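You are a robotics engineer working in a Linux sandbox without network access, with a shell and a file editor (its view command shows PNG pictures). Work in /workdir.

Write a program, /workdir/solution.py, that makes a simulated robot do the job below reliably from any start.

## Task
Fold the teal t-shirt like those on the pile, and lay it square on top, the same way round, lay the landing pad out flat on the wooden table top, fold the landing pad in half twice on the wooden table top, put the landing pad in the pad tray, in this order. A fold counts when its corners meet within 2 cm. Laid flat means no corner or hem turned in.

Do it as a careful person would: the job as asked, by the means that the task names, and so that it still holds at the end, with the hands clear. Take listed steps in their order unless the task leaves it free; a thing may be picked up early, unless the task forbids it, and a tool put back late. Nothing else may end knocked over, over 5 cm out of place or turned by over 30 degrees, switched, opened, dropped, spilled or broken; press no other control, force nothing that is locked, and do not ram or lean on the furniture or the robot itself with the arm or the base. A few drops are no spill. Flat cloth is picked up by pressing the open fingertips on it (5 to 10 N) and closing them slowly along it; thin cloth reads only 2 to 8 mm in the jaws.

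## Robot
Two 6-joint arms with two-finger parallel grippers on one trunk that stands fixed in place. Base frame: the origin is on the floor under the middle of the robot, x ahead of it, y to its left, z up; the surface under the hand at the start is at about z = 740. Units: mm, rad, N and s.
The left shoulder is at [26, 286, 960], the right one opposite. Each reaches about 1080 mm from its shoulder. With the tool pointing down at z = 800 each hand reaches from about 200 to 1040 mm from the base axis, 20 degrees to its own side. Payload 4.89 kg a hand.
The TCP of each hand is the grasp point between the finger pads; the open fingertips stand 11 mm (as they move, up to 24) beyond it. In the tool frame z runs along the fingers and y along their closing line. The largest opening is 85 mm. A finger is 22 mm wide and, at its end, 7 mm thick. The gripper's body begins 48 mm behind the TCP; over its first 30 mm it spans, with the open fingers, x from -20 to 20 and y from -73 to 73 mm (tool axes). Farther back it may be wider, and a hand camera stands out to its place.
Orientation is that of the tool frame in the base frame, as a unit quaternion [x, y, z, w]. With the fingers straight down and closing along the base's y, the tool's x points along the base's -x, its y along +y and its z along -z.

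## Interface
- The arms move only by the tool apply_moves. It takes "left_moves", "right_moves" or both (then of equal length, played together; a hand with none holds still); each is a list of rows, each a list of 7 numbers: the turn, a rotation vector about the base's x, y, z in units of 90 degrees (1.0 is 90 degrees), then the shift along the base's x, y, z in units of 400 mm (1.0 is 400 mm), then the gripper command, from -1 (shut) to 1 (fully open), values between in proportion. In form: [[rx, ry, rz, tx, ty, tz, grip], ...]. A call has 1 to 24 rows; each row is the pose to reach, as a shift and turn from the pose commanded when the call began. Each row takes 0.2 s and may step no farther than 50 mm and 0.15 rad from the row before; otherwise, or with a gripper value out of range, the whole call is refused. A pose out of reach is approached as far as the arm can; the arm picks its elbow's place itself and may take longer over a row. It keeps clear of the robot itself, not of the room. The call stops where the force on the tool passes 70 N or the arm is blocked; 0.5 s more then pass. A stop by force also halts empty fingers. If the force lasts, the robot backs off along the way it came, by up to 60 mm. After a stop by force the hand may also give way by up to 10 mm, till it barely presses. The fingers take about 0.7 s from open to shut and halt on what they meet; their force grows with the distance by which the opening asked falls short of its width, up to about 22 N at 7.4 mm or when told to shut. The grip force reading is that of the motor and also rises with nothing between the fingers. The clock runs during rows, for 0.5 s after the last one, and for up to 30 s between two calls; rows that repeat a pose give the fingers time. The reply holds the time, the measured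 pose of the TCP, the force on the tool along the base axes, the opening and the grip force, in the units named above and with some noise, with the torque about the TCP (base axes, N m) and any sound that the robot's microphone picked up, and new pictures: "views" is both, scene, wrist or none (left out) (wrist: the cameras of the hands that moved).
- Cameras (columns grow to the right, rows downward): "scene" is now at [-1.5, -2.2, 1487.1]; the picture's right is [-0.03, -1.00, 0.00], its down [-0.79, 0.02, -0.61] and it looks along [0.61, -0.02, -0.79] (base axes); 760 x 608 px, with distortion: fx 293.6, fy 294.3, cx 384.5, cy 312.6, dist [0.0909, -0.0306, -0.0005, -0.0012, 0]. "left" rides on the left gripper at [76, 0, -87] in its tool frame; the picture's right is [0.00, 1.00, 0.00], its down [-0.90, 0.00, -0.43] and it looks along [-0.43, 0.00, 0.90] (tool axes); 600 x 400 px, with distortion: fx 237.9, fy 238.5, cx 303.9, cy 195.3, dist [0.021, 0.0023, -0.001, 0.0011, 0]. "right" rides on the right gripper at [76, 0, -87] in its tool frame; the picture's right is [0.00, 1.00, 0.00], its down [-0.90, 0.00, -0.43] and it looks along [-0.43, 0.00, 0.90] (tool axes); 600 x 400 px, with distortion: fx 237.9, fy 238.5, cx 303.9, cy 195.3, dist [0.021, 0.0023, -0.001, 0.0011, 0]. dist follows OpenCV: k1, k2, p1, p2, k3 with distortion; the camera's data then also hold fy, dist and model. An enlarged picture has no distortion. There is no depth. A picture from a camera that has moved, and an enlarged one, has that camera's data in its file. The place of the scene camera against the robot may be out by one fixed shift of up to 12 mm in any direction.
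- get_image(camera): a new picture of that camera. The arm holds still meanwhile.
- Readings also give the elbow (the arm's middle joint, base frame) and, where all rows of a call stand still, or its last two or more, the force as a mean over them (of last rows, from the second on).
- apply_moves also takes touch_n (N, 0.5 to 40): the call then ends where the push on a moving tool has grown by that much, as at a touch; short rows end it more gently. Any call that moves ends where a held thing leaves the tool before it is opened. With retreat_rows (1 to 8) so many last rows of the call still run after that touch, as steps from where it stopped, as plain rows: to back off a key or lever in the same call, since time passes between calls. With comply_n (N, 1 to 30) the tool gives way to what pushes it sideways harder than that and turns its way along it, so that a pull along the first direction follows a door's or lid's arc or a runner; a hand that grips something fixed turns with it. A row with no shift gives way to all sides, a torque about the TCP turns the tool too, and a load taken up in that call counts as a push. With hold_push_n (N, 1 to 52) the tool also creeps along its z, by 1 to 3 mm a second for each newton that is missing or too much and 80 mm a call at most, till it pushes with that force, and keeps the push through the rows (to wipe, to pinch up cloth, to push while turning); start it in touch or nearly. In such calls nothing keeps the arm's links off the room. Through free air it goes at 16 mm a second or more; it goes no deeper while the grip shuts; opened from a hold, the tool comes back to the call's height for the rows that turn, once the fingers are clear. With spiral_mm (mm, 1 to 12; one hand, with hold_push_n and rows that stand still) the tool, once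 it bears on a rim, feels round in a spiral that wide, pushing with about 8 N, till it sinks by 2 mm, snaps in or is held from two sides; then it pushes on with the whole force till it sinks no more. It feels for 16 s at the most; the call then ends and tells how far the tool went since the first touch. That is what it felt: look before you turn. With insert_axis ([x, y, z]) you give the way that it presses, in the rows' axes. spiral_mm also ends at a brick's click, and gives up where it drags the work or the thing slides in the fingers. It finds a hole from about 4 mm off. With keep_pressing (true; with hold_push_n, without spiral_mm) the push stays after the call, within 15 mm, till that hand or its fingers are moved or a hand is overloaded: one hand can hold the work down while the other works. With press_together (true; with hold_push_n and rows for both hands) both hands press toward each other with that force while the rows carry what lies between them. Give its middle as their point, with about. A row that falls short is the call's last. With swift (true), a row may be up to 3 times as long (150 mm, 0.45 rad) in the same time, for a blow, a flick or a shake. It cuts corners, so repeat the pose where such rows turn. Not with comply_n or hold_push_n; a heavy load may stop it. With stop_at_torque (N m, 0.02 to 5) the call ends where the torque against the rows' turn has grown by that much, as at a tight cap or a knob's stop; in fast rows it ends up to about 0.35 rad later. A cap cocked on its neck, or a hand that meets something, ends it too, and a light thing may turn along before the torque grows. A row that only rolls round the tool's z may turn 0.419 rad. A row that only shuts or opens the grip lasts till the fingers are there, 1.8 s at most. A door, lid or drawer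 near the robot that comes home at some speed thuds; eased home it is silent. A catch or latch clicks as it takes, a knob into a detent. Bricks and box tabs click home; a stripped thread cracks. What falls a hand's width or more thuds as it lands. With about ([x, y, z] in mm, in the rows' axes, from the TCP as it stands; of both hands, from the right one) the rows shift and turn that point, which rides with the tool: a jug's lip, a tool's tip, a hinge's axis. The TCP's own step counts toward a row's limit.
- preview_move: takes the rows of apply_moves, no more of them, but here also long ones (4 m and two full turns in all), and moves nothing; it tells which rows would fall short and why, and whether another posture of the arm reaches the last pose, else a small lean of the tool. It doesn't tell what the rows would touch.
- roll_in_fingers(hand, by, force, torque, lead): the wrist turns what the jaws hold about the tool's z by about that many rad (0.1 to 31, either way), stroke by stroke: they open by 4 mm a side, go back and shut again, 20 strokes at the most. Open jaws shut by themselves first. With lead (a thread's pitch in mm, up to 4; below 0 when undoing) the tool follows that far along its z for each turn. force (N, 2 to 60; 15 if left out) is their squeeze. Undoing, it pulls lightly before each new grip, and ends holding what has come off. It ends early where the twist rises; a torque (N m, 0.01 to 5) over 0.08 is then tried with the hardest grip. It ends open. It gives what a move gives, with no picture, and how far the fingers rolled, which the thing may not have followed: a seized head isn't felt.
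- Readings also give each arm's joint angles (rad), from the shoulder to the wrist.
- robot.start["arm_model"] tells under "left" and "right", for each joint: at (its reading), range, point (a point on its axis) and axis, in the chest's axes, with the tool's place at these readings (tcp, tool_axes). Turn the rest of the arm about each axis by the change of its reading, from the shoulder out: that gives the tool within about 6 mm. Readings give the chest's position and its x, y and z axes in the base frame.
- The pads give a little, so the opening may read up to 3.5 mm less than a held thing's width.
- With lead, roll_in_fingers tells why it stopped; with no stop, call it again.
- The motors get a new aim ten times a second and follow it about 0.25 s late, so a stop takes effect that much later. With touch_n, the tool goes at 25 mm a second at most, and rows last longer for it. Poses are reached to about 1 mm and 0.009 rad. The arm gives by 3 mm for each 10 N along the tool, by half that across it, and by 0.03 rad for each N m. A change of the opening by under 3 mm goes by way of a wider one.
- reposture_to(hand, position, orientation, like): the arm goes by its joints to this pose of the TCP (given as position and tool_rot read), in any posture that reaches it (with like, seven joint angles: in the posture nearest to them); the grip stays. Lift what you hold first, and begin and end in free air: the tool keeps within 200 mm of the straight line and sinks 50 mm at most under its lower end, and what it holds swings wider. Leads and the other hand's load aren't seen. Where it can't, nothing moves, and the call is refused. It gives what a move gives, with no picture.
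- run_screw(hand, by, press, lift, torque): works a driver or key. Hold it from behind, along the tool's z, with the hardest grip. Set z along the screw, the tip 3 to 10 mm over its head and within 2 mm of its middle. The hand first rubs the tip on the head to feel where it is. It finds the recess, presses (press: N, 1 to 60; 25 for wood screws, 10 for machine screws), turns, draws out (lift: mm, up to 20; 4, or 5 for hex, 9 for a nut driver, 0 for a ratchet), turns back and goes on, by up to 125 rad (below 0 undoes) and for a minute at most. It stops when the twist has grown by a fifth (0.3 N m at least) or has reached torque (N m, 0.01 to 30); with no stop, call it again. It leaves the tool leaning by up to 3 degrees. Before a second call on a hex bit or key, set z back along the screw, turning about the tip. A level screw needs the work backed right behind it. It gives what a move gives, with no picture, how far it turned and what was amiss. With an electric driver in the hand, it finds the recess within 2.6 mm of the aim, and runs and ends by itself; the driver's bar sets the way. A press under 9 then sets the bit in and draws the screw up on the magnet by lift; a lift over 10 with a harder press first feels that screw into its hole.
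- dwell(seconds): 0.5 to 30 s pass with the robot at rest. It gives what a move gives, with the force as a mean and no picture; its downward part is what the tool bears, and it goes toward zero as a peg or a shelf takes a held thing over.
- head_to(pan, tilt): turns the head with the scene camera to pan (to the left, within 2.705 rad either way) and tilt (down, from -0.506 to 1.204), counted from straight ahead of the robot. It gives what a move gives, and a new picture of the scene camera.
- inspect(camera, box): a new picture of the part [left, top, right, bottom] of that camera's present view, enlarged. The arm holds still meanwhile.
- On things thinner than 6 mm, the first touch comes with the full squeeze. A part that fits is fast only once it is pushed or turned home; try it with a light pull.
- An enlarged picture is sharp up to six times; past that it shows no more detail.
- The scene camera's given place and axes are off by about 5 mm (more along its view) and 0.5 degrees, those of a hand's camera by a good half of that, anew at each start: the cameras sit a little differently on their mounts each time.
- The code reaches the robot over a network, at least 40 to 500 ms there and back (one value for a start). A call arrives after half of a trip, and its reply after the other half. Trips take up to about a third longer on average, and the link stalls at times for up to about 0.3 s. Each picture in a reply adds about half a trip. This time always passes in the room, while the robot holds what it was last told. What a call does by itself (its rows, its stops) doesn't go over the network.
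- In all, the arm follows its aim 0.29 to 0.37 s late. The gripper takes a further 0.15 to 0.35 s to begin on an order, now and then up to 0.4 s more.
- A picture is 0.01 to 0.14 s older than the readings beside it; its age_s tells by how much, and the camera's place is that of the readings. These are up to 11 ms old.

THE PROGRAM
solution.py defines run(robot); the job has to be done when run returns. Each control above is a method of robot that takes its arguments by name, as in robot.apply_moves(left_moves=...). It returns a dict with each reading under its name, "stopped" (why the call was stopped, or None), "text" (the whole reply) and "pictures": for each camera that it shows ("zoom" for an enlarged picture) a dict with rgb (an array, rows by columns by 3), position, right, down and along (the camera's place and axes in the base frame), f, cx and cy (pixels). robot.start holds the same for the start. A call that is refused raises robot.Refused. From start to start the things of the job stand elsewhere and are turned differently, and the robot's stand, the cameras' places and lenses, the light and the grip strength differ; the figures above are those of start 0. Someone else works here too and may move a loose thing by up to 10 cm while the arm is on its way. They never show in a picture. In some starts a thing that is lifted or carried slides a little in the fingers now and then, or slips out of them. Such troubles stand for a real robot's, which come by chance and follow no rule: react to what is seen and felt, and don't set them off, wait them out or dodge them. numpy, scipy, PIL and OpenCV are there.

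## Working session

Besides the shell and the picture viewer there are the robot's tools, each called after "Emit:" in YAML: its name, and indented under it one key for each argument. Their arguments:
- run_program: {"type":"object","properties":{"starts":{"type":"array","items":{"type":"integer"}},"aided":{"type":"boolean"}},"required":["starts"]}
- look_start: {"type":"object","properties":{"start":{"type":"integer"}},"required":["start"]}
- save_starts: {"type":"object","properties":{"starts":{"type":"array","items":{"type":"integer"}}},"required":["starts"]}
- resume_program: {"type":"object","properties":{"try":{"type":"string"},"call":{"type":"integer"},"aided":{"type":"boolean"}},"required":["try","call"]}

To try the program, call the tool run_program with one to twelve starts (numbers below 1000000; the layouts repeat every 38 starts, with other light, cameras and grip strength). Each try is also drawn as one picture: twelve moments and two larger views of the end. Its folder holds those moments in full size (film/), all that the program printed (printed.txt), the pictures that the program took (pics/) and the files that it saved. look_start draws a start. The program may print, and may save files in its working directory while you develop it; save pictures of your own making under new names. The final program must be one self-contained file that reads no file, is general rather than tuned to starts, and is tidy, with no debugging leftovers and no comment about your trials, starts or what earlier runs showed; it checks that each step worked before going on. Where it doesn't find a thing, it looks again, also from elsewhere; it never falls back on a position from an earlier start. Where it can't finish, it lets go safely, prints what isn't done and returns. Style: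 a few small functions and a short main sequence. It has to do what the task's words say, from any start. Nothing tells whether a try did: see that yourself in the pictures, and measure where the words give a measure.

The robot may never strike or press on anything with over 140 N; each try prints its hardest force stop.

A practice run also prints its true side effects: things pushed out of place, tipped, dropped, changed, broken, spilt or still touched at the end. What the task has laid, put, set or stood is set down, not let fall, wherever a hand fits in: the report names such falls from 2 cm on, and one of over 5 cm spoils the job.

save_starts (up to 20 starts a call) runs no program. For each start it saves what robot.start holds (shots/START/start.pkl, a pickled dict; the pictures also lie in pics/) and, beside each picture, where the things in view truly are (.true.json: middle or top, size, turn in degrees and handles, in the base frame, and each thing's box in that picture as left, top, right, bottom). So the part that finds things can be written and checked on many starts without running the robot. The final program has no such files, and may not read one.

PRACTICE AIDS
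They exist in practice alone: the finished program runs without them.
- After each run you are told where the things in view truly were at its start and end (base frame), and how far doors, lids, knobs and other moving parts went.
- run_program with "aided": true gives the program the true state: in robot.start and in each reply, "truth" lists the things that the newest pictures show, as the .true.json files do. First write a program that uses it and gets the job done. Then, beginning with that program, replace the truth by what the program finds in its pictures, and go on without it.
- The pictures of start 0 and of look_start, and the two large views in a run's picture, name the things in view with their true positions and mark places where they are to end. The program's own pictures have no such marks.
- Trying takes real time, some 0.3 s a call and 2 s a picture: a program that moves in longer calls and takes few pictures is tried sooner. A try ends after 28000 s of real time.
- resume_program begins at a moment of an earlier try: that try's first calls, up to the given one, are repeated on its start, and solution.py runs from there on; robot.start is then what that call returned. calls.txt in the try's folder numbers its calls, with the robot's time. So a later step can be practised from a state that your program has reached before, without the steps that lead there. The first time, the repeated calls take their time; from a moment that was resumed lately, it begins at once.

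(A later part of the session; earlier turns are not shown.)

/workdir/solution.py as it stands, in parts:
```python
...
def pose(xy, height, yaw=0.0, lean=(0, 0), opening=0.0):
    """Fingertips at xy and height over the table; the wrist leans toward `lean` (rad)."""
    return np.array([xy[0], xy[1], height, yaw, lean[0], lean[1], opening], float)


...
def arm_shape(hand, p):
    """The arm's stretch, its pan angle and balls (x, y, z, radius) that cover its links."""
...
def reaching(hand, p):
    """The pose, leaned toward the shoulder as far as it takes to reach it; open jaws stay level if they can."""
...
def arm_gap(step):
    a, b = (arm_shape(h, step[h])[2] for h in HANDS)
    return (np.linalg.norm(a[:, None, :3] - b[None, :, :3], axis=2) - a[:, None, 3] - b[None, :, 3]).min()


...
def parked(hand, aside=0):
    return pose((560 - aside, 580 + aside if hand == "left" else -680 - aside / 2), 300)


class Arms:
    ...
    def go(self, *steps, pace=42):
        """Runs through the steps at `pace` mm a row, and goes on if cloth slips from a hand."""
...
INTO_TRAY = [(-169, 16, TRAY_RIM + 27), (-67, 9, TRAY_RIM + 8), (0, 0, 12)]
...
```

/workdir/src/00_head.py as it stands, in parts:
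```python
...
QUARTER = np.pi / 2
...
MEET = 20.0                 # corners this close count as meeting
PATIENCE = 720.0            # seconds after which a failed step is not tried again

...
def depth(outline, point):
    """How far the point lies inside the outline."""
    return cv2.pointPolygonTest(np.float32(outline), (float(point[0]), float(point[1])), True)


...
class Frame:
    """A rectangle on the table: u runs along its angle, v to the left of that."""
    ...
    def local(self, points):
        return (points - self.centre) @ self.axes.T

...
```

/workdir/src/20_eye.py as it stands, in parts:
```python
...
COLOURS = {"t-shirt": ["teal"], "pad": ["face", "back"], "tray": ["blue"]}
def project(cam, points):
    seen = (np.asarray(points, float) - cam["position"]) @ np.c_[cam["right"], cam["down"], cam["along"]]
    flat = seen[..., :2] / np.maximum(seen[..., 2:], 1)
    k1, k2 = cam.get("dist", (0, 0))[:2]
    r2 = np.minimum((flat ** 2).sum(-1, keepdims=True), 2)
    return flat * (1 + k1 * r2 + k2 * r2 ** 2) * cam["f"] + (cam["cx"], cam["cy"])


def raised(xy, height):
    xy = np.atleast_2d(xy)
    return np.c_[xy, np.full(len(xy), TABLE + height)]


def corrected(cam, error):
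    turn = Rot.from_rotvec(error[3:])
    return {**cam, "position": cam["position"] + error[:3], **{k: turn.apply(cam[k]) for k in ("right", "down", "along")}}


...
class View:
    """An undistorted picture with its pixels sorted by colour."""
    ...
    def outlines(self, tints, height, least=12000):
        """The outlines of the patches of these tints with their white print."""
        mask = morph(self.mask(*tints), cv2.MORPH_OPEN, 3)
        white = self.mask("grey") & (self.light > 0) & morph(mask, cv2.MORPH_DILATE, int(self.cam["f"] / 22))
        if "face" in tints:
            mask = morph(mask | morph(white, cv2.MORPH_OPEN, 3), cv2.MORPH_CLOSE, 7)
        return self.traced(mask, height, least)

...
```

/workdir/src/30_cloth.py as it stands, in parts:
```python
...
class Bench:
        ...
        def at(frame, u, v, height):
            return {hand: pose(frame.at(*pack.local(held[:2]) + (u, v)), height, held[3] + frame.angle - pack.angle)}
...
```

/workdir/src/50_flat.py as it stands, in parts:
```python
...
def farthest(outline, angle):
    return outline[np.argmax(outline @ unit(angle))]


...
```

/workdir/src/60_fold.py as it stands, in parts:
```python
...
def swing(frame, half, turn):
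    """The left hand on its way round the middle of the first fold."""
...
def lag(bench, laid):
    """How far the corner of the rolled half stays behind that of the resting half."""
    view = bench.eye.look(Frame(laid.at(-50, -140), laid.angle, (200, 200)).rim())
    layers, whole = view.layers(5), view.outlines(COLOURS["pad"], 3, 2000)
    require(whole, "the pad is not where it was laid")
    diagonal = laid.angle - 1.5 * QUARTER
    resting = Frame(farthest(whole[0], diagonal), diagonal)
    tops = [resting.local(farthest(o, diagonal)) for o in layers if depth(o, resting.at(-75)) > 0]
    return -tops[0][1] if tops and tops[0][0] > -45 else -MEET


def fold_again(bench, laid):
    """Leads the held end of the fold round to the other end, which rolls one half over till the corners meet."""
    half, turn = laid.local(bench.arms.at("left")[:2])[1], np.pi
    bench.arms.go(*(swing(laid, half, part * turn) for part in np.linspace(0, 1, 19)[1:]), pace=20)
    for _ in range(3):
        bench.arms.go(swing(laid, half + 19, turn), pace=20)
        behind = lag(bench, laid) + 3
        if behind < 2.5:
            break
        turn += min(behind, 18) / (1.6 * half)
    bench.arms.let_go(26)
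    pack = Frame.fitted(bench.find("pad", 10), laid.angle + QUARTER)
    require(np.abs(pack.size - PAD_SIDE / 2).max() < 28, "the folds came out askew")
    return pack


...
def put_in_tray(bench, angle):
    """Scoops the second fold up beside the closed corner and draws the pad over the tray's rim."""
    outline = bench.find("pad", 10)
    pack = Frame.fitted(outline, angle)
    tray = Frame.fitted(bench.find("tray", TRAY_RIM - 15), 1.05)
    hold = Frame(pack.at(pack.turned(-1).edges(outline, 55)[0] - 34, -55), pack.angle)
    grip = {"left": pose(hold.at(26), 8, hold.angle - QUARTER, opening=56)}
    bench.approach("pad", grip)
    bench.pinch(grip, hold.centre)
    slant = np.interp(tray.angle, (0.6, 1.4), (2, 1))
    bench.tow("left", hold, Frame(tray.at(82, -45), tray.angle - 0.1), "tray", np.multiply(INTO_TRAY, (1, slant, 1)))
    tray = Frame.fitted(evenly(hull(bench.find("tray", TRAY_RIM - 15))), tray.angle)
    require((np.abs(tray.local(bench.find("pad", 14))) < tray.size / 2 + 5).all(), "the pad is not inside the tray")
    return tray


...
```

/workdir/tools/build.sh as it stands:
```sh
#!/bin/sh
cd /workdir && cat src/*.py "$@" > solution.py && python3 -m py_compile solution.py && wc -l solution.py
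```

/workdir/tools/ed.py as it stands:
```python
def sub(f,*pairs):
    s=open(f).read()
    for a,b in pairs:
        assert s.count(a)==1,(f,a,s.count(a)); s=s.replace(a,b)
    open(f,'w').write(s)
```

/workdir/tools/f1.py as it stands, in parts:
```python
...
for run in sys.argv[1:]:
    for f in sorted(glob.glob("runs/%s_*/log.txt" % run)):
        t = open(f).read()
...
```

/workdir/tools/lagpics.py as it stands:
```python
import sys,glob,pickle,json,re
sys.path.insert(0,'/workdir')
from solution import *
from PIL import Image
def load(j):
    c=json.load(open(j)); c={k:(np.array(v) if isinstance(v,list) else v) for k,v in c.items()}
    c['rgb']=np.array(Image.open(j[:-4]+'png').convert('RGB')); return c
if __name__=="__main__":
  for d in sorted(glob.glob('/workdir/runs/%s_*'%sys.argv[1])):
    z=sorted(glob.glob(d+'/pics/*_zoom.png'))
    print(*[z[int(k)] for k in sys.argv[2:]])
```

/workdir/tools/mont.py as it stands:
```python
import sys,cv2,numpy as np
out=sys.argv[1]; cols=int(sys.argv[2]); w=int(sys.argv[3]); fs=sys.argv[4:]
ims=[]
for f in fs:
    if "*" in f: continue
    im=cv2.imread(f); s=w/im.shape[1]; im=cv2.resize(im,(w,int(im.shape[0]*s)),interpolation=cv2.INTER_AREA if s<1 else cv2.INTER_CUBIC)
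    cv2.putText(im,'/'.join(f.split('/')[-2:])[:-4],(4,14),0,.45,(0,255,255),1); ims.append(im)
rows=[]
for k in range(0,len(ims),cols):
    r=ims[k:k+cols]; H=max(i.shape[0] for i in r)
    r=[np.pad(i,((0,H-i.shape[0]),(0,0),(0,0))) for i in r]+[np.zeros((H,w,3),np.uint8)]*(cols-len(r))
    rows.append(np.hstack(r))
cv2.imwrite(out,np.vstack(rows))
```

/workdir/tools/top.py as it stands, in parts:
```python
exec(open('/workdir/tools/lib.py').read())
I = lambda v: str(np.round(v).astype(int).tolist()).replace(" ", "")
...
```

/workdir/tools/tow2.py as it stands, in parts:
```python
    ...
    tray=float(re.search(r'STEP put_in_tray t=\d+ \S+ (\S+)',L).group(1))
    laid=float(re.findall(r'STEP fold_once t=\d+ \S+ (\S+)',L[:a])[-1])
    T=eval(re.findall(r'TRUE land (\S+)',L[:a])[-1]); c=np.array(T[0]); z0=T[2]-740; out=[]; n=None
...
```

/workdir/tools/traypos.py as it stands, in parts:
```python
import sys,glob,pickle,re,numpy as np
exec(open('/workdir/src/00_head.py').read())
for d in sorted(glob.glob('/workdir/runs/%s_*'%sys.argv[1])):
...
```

View /workdir/my/m2.png

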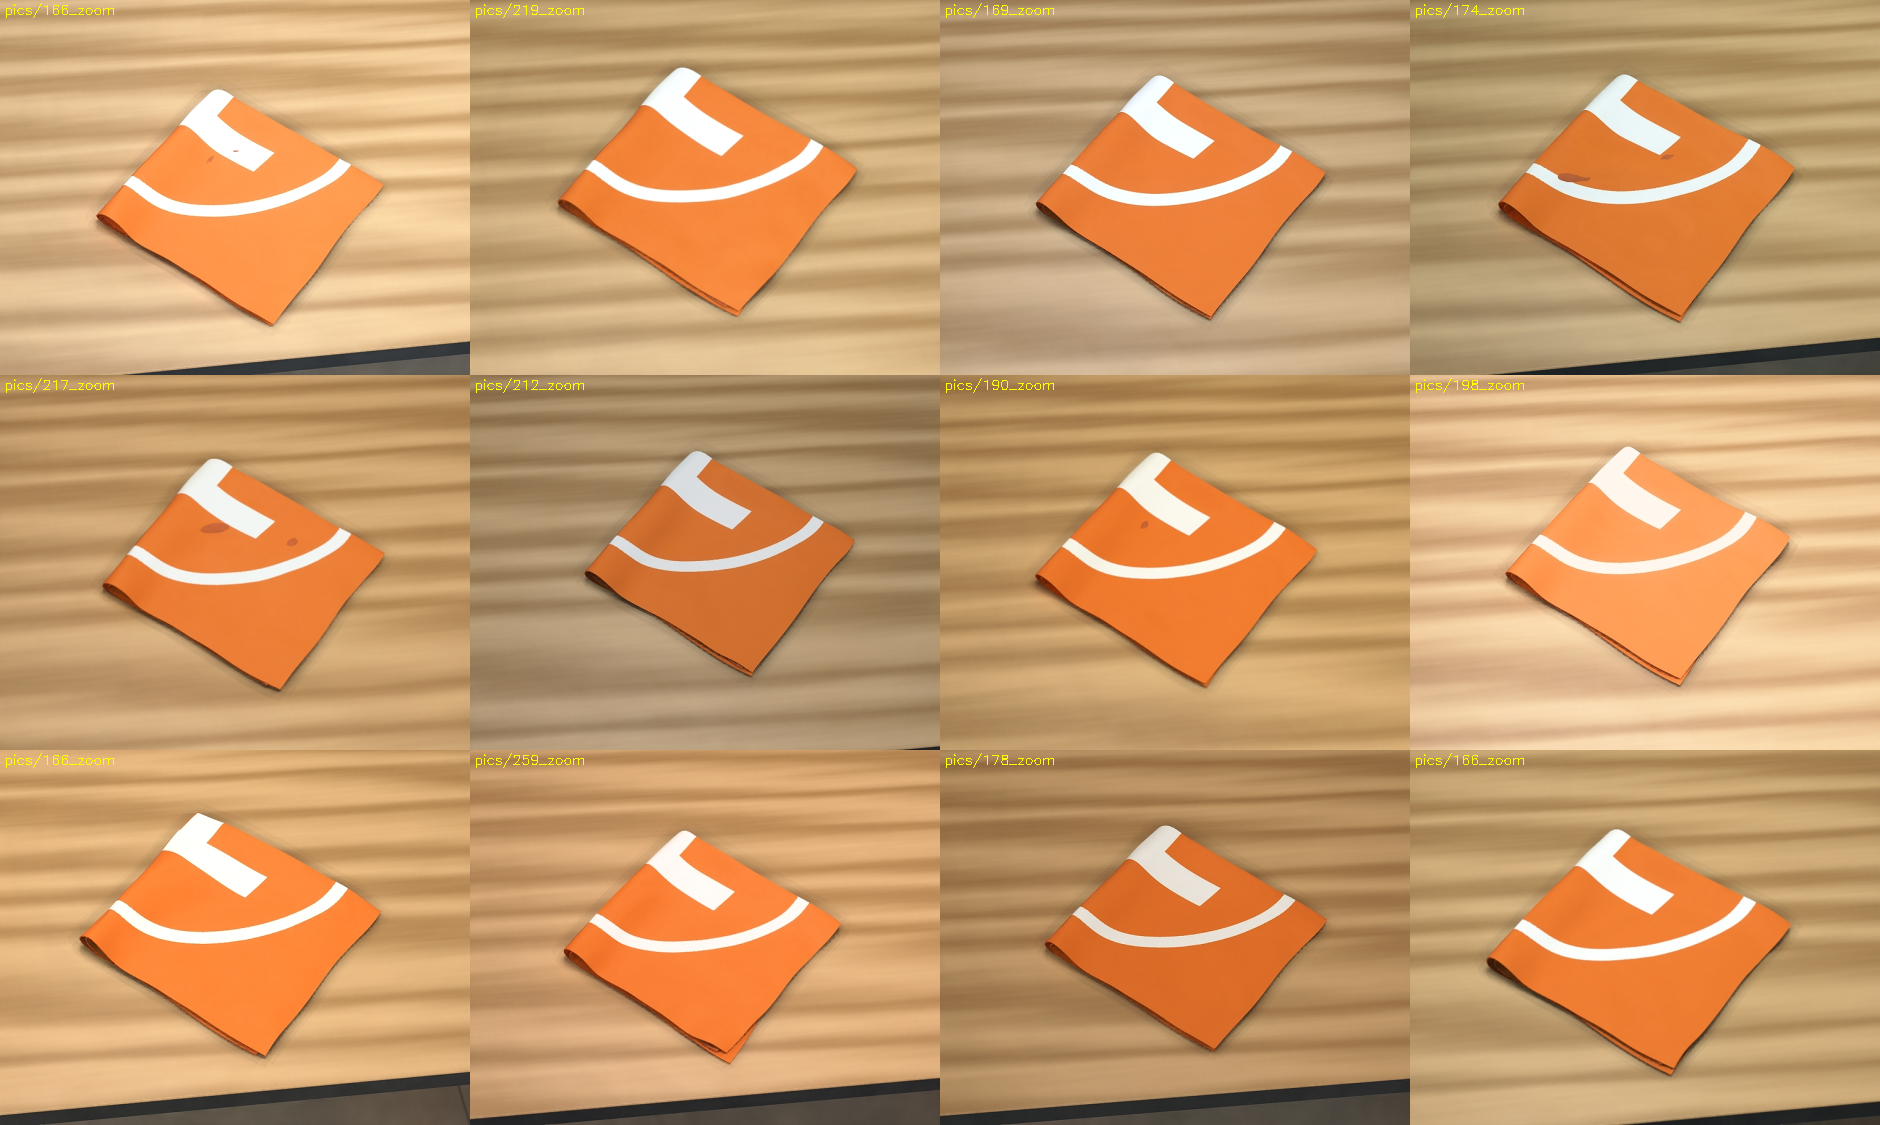

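View /workdir/my/m3.png

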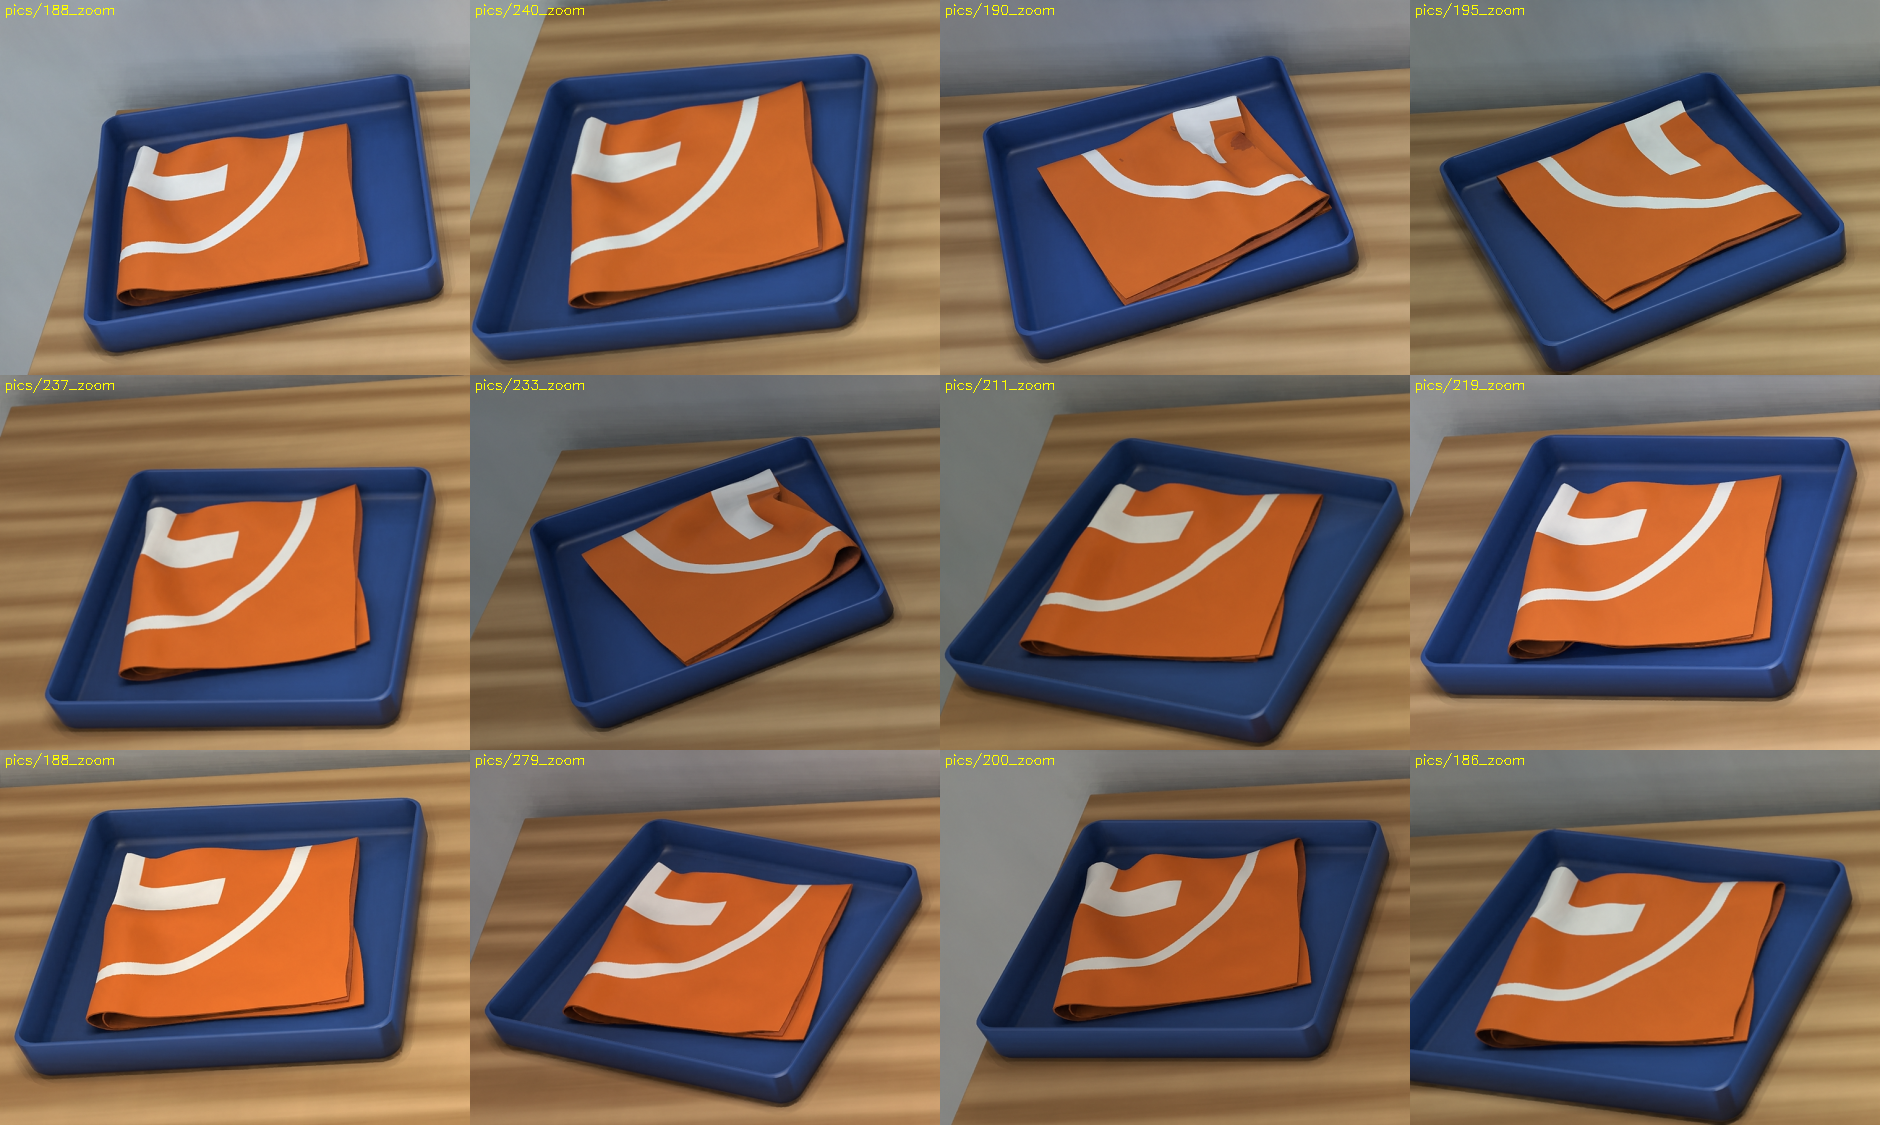

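```bash
cd /workdir; cat > tools/lag2.py <<'EOF'
import sys; sys.path.insert(0,'/workdir/tools')
from lagpics import *
def meas(view,ang):
    layers, whole = view.layers(5), view.outlines(COLOURS["pad"], 3, 2000)
    diagonal = ang - 1.5 * QUARTER
    resting = Frame(farthest(whole[0], diagonal), diagonal)
    tops = [o for o in layers if depth(o, resting.at(-75)) > 0]
    if not tops: return None
    t=farthest(tops[0],diagonal)
    f=Frame(resting.centre,ang+QUARTER)
    return resting.local(t), f.local(t)*(1,-1), resting.centre
tiles=[]
def tile(view,c,txt):
    p=project(view.cam,raised(c,3))[0].astype(int); r=int(view.cam['f']*0.05)
    im=cv2.copyMakeBorder(view.cam['rgb'],r,r,r,r,cv2.BORDER_CONSTANT)[max(p[1]-r//2,0):p[1]+r+r//2,p[0]:p[0]+2*r]
    im=cv2.resize(im,(230,230),interpolation=cv2.INTER_CUBIC); cv2.putText(im,txt,(3,14),0,.45,(255,255,255),1); tiles.append(im)
np.set_printoptions(precision=0,suppress=True)
for d in sorted(glob.glob('/workdir/runs/082_*')):
    log=open(d+'/log.txt').read()
    ang=float(re.findall(r'STEP fold_once t=\d+ \S+ (\S+)',log)[-1])-QUARTER
    f=sorted(glob.glob(d+'/*_lag.pkl'))[-1]; c=pickle.load(open(f,'rb')); v=View(corrected(c,c['error']))
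    m=meas(v,ang); tile(v,m[2],d[-3:])
    print(d[-3:],'%.2f'%ang,'rad,tan',m[0],'uv',m[1],re.findall(r'STEP lag \S+ (\S+)',log)[-1],re.findall(r'STEP fold_again.*up (\S+)',log)[-1],re.findall(r'STEP put_in.*up (\S+ max \d+)',log)[-1])
for d in sorted(glob.glob('/workdir/runs/087_*')):
    z=sorted(glob.glob(d+'/pics/*_zoom.json')); v=View(load(z[-16])); m=meas(v,-0.7); tile(v,m[2],d[-4:])
    print(d[-4:],'rad,tan',m[0],'uv',m[1])
Image.fromarray(np.vstack([np.hstack(tiles[i:i+6]) for i in range(0,24,6)])).save('/workdir/my/m.png')
EOF
python3 tools/lag2.py; python3 - <<'EOF'
import json,glob
o=[]
for k in range(38):
    for f in glob.glob('/workdir/shots/%d/pics/*.true.json'%k)+glob.glob('/workdir/shots/%d/*.true.json'%k):
        t=json.load(open(f)); t=t if isinstance(t,list) else t['things']
        t=[x for x in t if x['name']=='pad tray']
        if t: o.append((round(t[0]['yaw']%90/57.3,2),k,t[0]['top'][:2])); break
print(sorted(o))
EOF
```

```text
190 -0.70 rad,tan [-14.   4.] uv [ 7. 13.] [[10,3],[2,4]] [[-13,-5],[-3,-2],[-11,0]] [[-3,-7],[1,-2],[2,0]] max 9
191 -0.70 rad,tan [-12.   4.] uv [ 6. 11.] [[10,-1],[3,4]] [[-12,-10],[-2,-11],[-8,-6]] [[-9,-2],[6,-8],[8,-4]] max 17
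193 -0.70 rad,tan [-11.   6.] uv [ 3. 12.] [[8,4],[-3,6]] [[-14,-5],[-6,-2],[-16,1]] [[-13,1],[-2,4],[1,7]] max 16
195 -0.70 rad,tan [-8.  1.] uv [5. 7.] [[8,-6],[2,-3]] [[-12,-9],[-4,-14],[-11,-12]] [[0,2],[3,-5],[1,-2]] max 16
197 -0.70 rad,tan [-13.   3.] uv [ 7. 11.] [[12,3],[2,4]] [[-14,-8],[-2,-5],[-13,-4]] [[-10,-3],[2,-2],[2,-3]] max 12
206 -0.70 rad,tan [-9.  2.] uv [5. 8.] [[6,0],[-4,0]] [[-12,-8],[-6,-8],[-16,-7]] [[-11,-1],[0,-5],[1,-5]] max 13
213 -0.70 rad,tan [-10.   3.] uv [5. 9.] [[6,2],[-2,3]] [[-13,-7],[-8,-5],[-15,-4]] [[-6,-5],[-4,-2],[-2,-1]] max 8
217 -0.70 rad,tan [-15.   2.] uv [ 9. 12.] [[13,5],[4,7]] [[-15,-4],[-1,0],[-12,4]] [[-16,3],[-3,3],[-1,6]] max 17
220 -0.70 rad,tan [-10.   3.] uv [5. 9.] [[12,3],[2,2]] [[-18,-4],[-5,-2],[-15,-2]] [[-16,5],[-5,3],[-2,2]] max 16
221 -0.70 rad,tan [-11.   1.] uv [8. 9.] [[13,0],[3,2]] [[-15,-5],[-2,-5],[-13,-3]] [[-15,3],[-2,-2],[-2,-1]] max 15
222 -0.70 rad,tan [-9.  2.] uv [5. 7.] [[7,-2],[-2,-1]] [[-11,-7],[-5,-11],[-13,-8]] [[-6,-5],[-3,-7],[-4,-3]] max 8
227 -0.55 rad,tan [-11.   4.] uv [ 5. 11.] [[19,4],[3,3]] [[-18,-2],[1,1],[-15,1]] [[-14,2],[7,6],[1,4]] max 21
1064 rad,tan [-7.  5.] uv [1. 9.]
1065 rad,tan [-10.   2.] uv [5. 9.]
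1066 rad,tan [-11.  -0.] uv [8. 7.]
1068 rad,tan [-12.   2.] uv [ 7. 10.]
1069 rad,tan [-8.  0.] uv [5. 6.]
1070 rad,tan [-12.   2.] uv [ 6. 10.]
1072 rad,tan [-11.  -1.] uv [8. 7.]
1073 rad,tan [-13.   5.] uv [ 5. 13.]
1074 rad,tan [-8. -1.] uv [6. 5.]
1075 rad,tan [-17.   2.] uv [11. 14.]
1076 rad,tan [-10.  -0.] uv [7. 7.]
1077 rad,tan [-13.   3.] uv [ 7. 12.]
[(0.02, 1, [665.0, 365.0]), (0.02, 3, [868.0, 253.0]), (0.03, 32, [838.0, 427.0]), (0.05, 27, [645.0, 509.0]), (0.07, 34, [806.0, 406.0]), (0.09, 17, [859.0, 388.0]), (0.09, 35, [827.0, 379.0]), (0.09, 37, [934.0, 226.0]), (0.1, 7, [787.0, 396.0]), (0.14, 23, [708.0, 386.0]), (0.16, 0, [910.0, 336.0]), (0.23, 16, [870.0, 402.0]), (0.28, 33, [916.0, 462.0]), (0.3, 2, [803.0, 288.0]), (0.31, 20, [948.0, 284.0]), (0.44, 6, [810.0, 490.0]), (0.45, 4, [895.0, 173.0]), (0.54, 30, [841.0, 175.0]), (0.59, 22, [905.0, 350.0]), (0.68, 15, [763.0, 272.0]), (0.82, 31, [832.0, 359.0]), (0.92, 25, [780.0, 345.0]), (1.22, 11, [853.0, 333.0]), (1.22, 28, [810.0, 267.0]), (1.26, 8, [732.0, 375.0]), (1.27, 19, [800.0, 388.0]), (1.29, 13, [918.0, 357.0]), (1.31, 21, [746.0, 440.0]), (1.4, 18, [842.0, 227.0]), (1.41, 29, [712.0, 305.0]), (1.45, 36, [877.0, 304.0]), (1.47, 5, [736.0, 277.0]), (1.47, 9, [830.0, 377.0]), (1.47, 26, [966.0, 351.0]), (1.48, 12, [894.0, 444.0]), (1.48, 14, [738.0, 490.0]), (1.55, 10, [856.0, 327.0]), (1.55, 24, [886.0, 439.0])]
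```

View /workdir/my/m.png

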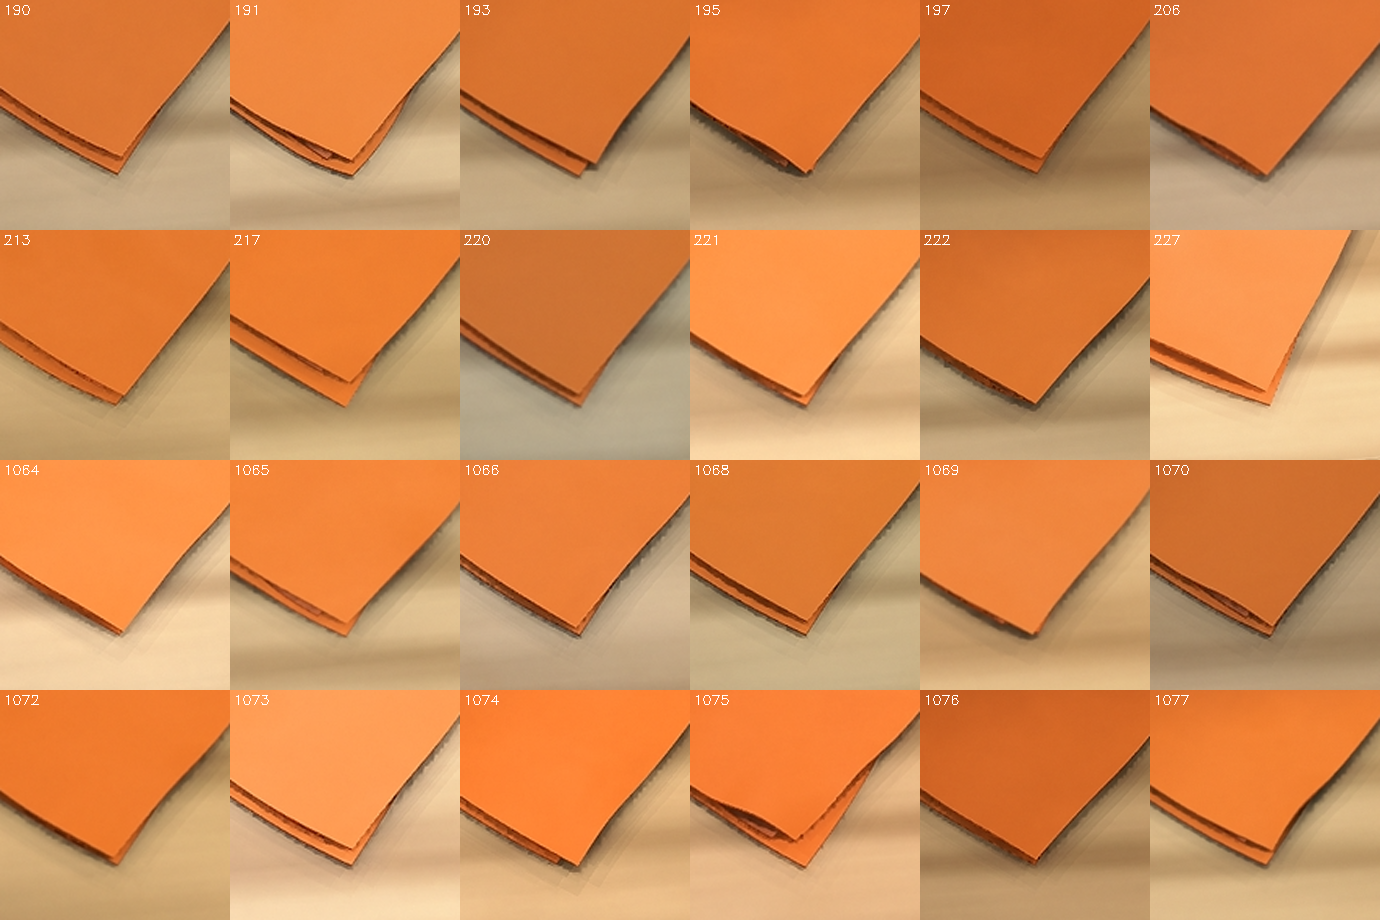

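```bash
cd /workdir; d=runs/087_start1076; awk '{printf "%s:%s%s ", $1,$2,substr($4,1,1)}' $d/calls.txt | cut -c600-1500; echo; ls $d/pics/*.png | sed 's/.*\///' | tr '\n' ' ' | cut -c350-900; ls $d; python3 tools/mont.py my/m.png 5 380 $(ls $d/pics/*_zoom.png | sed -n 33,47p)
```

```text
a 68:116.9a 69:119.2a 70:119.4i 71:124.4a 72:125.9a 73:127.3a 74:129.2a 75:130.8a 76:130.9i 77:132.4a 78:132.6i 79:134.3a 80:134.4i 81:134.7i 82:135.1i 83:135.5i 84:136.1i 85:136.4i 86:141.9a 87:142.0i 88:143.6a 89:145.6a 90:149.5a 91:150.7a 92:155.4a 93:156.6a 94:156.7i 95:157.1i 96:162.1a 97:162.2i 98:163.8a 99:167.1a 100:168.4a 101:170.2a 102:171.7a 103:177.3a 104:179.3a 105:184.9a 106:186.8a 107:188.0a 108:190.8a 109:191.7a 110:193.1a 111:197.2a 112:197.4i 113:197.7i 114:201.9a 115:202.1i 116:203.7a 117:207.7a 118:209.7a 119:213.9a 120:214.0i 121:214.3i 122:214.7i 123:215.0i 124:221.5a 125:223.6a 126:223.8i 127:225.4a 128:231.7a 129:233.1a 130:234.9a 131:236.4a 132:238.0a 133:242.8a 134:247.2a 135:248.8a 136:251.0a 137:255.3a 138:260.9a 139:265.1a 140:266.2a 141:266.4i 142:268.2a 143:269.6a 144:274.9a 145:275.1i 146:275.4i 147:275.9i 148:276.2i 149:276.6i 150:277.0i 151:281.8a 152:282

.png 070_zoom.png 071_zoom.png 072_zoom.png 073_zoom.png 075_zoom.png 078_zoom.png 080_zoom.png 086_zoom.png 093_zoom.png 096_zoom.png 098_zoom.png 099_zoom.png 100_zoom.png 101_zoom.png 102_zoom.png 103_zoom.png 106_zoom.png 114_zoom.png 115_zoom.png 118_zoom.png 136_zoom.png 137_zoom.png 139_zoom.png 145_zoom.png 146_zoom.png 147_zoom.png 148_zoom.png 152_zoom.png 170_zoom.png 175_zoom.png 176_zoom.png 177_zoom.png 178_zoom.png 179_zoom.png 180_zoom.png 182_zoom.png 189_zoom.png 194_zoom.png 195_zoom.png 196_zoom.png 197_zoom.png 198_zoom.png 
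calls.txt
film
film.png
pics
printed.txt
solution.py
```

View /workdir/my/m.png

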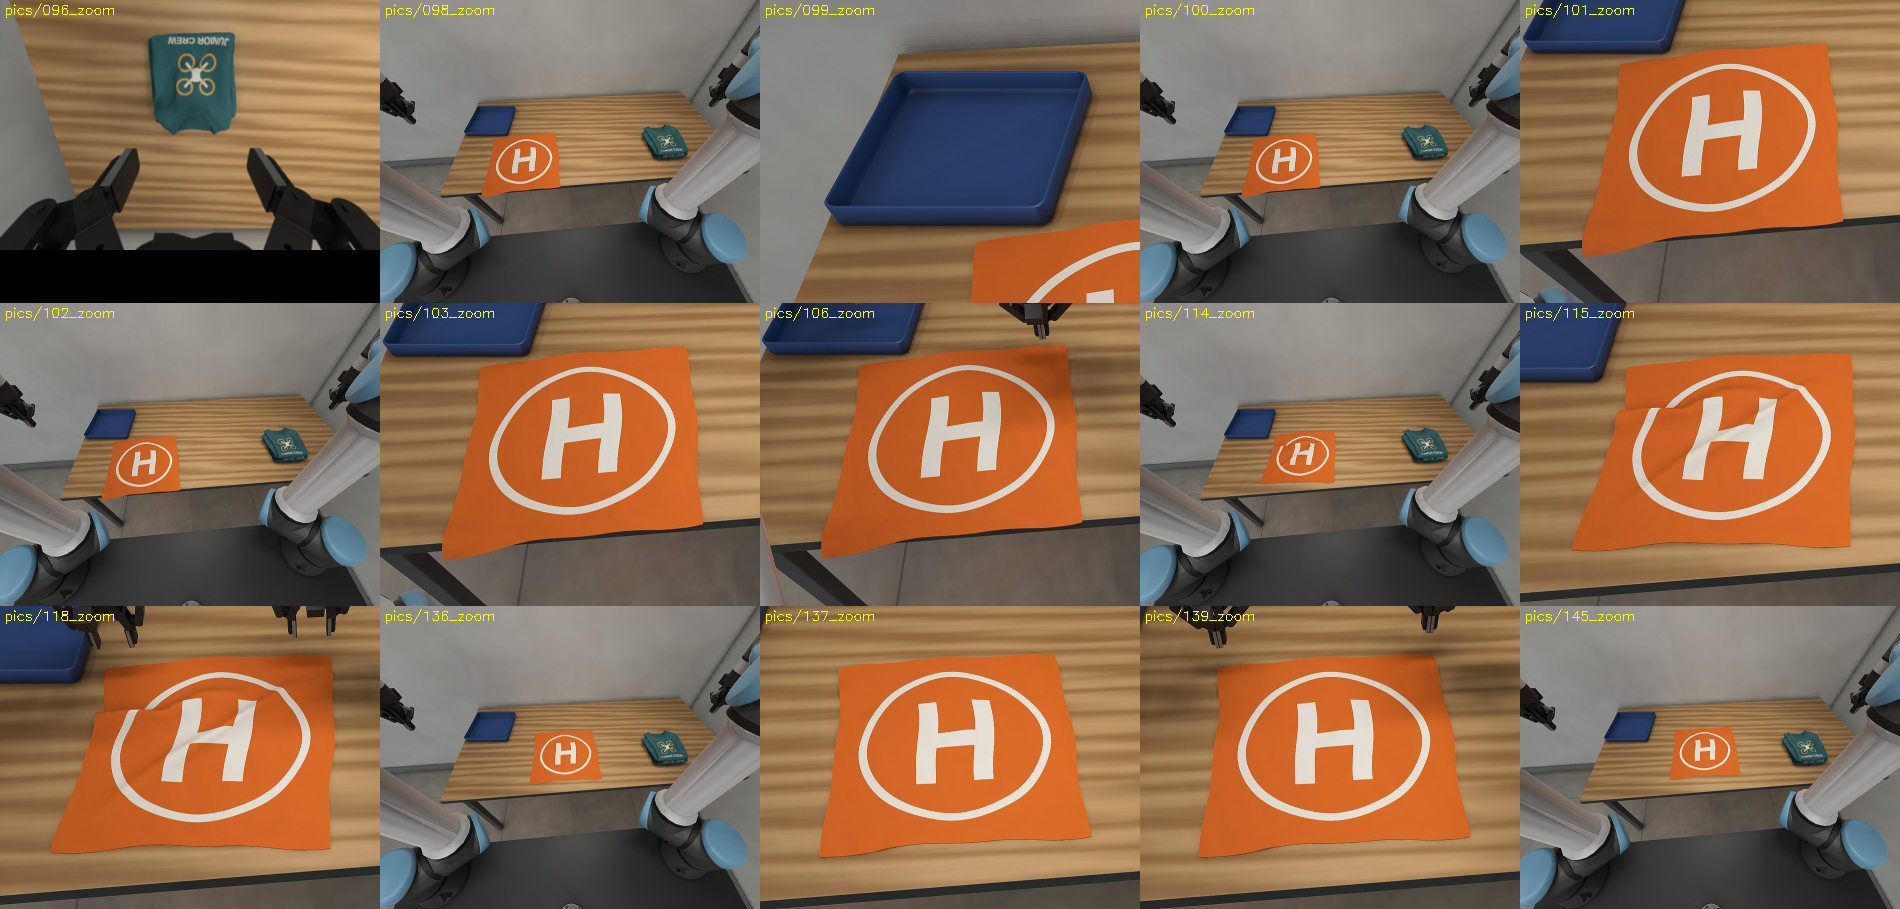

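```bash
cd /workdir; python3 - <<'EOF'
exec(open('tools/ed.py').read())
sub('src/60_fold.py',
('''    """How far the corner of the rolled half stays behind that of the resting half."""''','''    """How far the corner of the rolled half stays behind that of the resting half: outward, and on its way round."""'''),
('''    return -tops[0][1] if tops and tops[0][0] > -45 else -MEET''','''    return TOP_SEEMS - tops[0] if tops and tops[0][0] > -45 else (0, 0)'''),
('''    half, turn = laid.local(bench.arms.at("left")[:2])[1], np.pi
''','''    half, pull, turn = laid.local(bench.arms.at("left")[:2])[1], 19, np.pi
'''),
('''    for _ in range(3):
        bench.arms.go(swing(laid, half + 19, turn), pace=20)
        behind = lag(bench, laid) + 3
        if behind < 2.5:
            break
        turn += min(behind, 18) / (1.6 * half)
''','''    for _ in range(4):
        bench.arms.go(swing(laid, half + pull, turn), pace=20)
        short, behind = lag(bench, laid)
        if behind > 2.5:
            turn += min(behind, 18) / (1.6 * half)
        elif short > 1:
            pull = min(pull + short, 25)
        else:
            break
'''),
('TRAY_RIM - 15), 1.05)','TRAY_RIM - 15), 1.13)'),
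('tray.at(82, -45)','tray.at(80, 6 * slant - 51)'))
sub('src/00_head.py',('''PATIENCE =''','''TOP_SEEMS = (-10.5, 3.0)    # where the top layer's traced corner shows, from the outline's, when the two meet
PATIENCE ='''))
EOF
tools/build.sh; python3 - <<'EOF'
import sys; sys.path.insert(0,'/workdir')
from solution import *
for a,c in ((0.28,(916,462)),(0.30,(803,288)),(0.31,(948,284)),(0.09,(934,226)),(0.23,(870,402))):
    t=Frame(np.add(c,4),a+QUARTER); g=Frame(t.at(80,-45),t.angle-.1)
    for u,v,h in [(-310,29,62)]+INTO_TRAY:
        p=reaching("left",pose(g.at(u,v),h,g.angle-QUARTER)); s=arm_shape("left",p)
        print(np.round(p[:2]),'lean %.2f'%np.linalg.norm(p[4:6]),int(s[0]),int(arm_gap({"left":p,"right":parked("right")})),end='; ')
    print()
EOF
sed -n '/^def lag/,/^def fold_pad/p' solution.py
```

```text
980 solution.py
[968. 245.] lean 0.09 797 406; [956. 386.] lean 0.00 793 403; [944. 488.] lean 0.00 781 404; [941. 555.] lean 0.00 783 406; 
[860.  72.] lean 0.00 769 383; [844. 213.] lean 0.00 708 408; [831. 314.] lean 0.00 672 404; [826. 382.] lean 0.00 658 403; 
[1007.   69.] lean 0.42 801 387; [990. 209.] lean 0.18 802 407; [976. 311.] lean 0.06 800 404; [970. 378.] lean 0.03 795 403; 
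[944.   4.] lean 0.27 802 352; [958. 145.] lean 0.15 795 411; [966. 247.] lean 0.06 800 406; [976. 314.] lean 0.06 797 404; 
[911. 183.] lean 0.00 780 409; [906. 325.] lean 0.00 748 404; [899. 427.] lean 0.00 734 403; [900. 494.] lean 0.00 734 405; 
def lag(bench, laid):
    """How far the corner of the rolled half stays behind that of the resting half: outward, and on its way round."""
    view = bench.eye.look(Frame(laid.at(-50, -140), laid.angle, (200, 200)).rim())
    layers, whole = view.layers(5), view.outlines(COLOURS["pad"], 3, 2000)
    require(whole, "the pad is not where it was laid")
    diagonal = laid.angle - 1.5 * QUARTER
    resting = Frame(farthest(whole[0], diagonal), diagonal)
    tops = [resting.local(farthest(o, diagonal)) for o in layers if depth(o, resting.at(-75)) > 0]
    return TOP_SEEMS - tops[0] if tops and tops[0][0] > -45 else (0, 0)


def fold_again(bench, laid):
    """Leads the held end of the fold round to the other end, which rolls one half over till the corners meet."""
    half, pull, turn = laid.local(bench.arms.at("left")[:2])[1], 19, np.pi
    bench.arms.go(*(swing(laid, half, part * turn) for part in np.linspace(0, 1, 19)[1:]), pace=20)
    for _ in range(4):
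        bench.arms.go(swing(laid, half + pull, turn), pace=20)
        short, behind = lag(bench, laid)
        if behind > 2.5:
            turn += min(behind, 18) / (1.6 * half)
        elif short > 1:
            pull = min(pull + short, 25)
        else:
            break
    bench.arms.let_go(26)
    pack = Frame.fitted(bench.find("pad", 10), laid.angle + QUARTER)
    require(np.abs(pack.size - PAD_SIDE / 2).max() < 28, "the folds came out askew")
    return pack


def fold_pad(bench):
```

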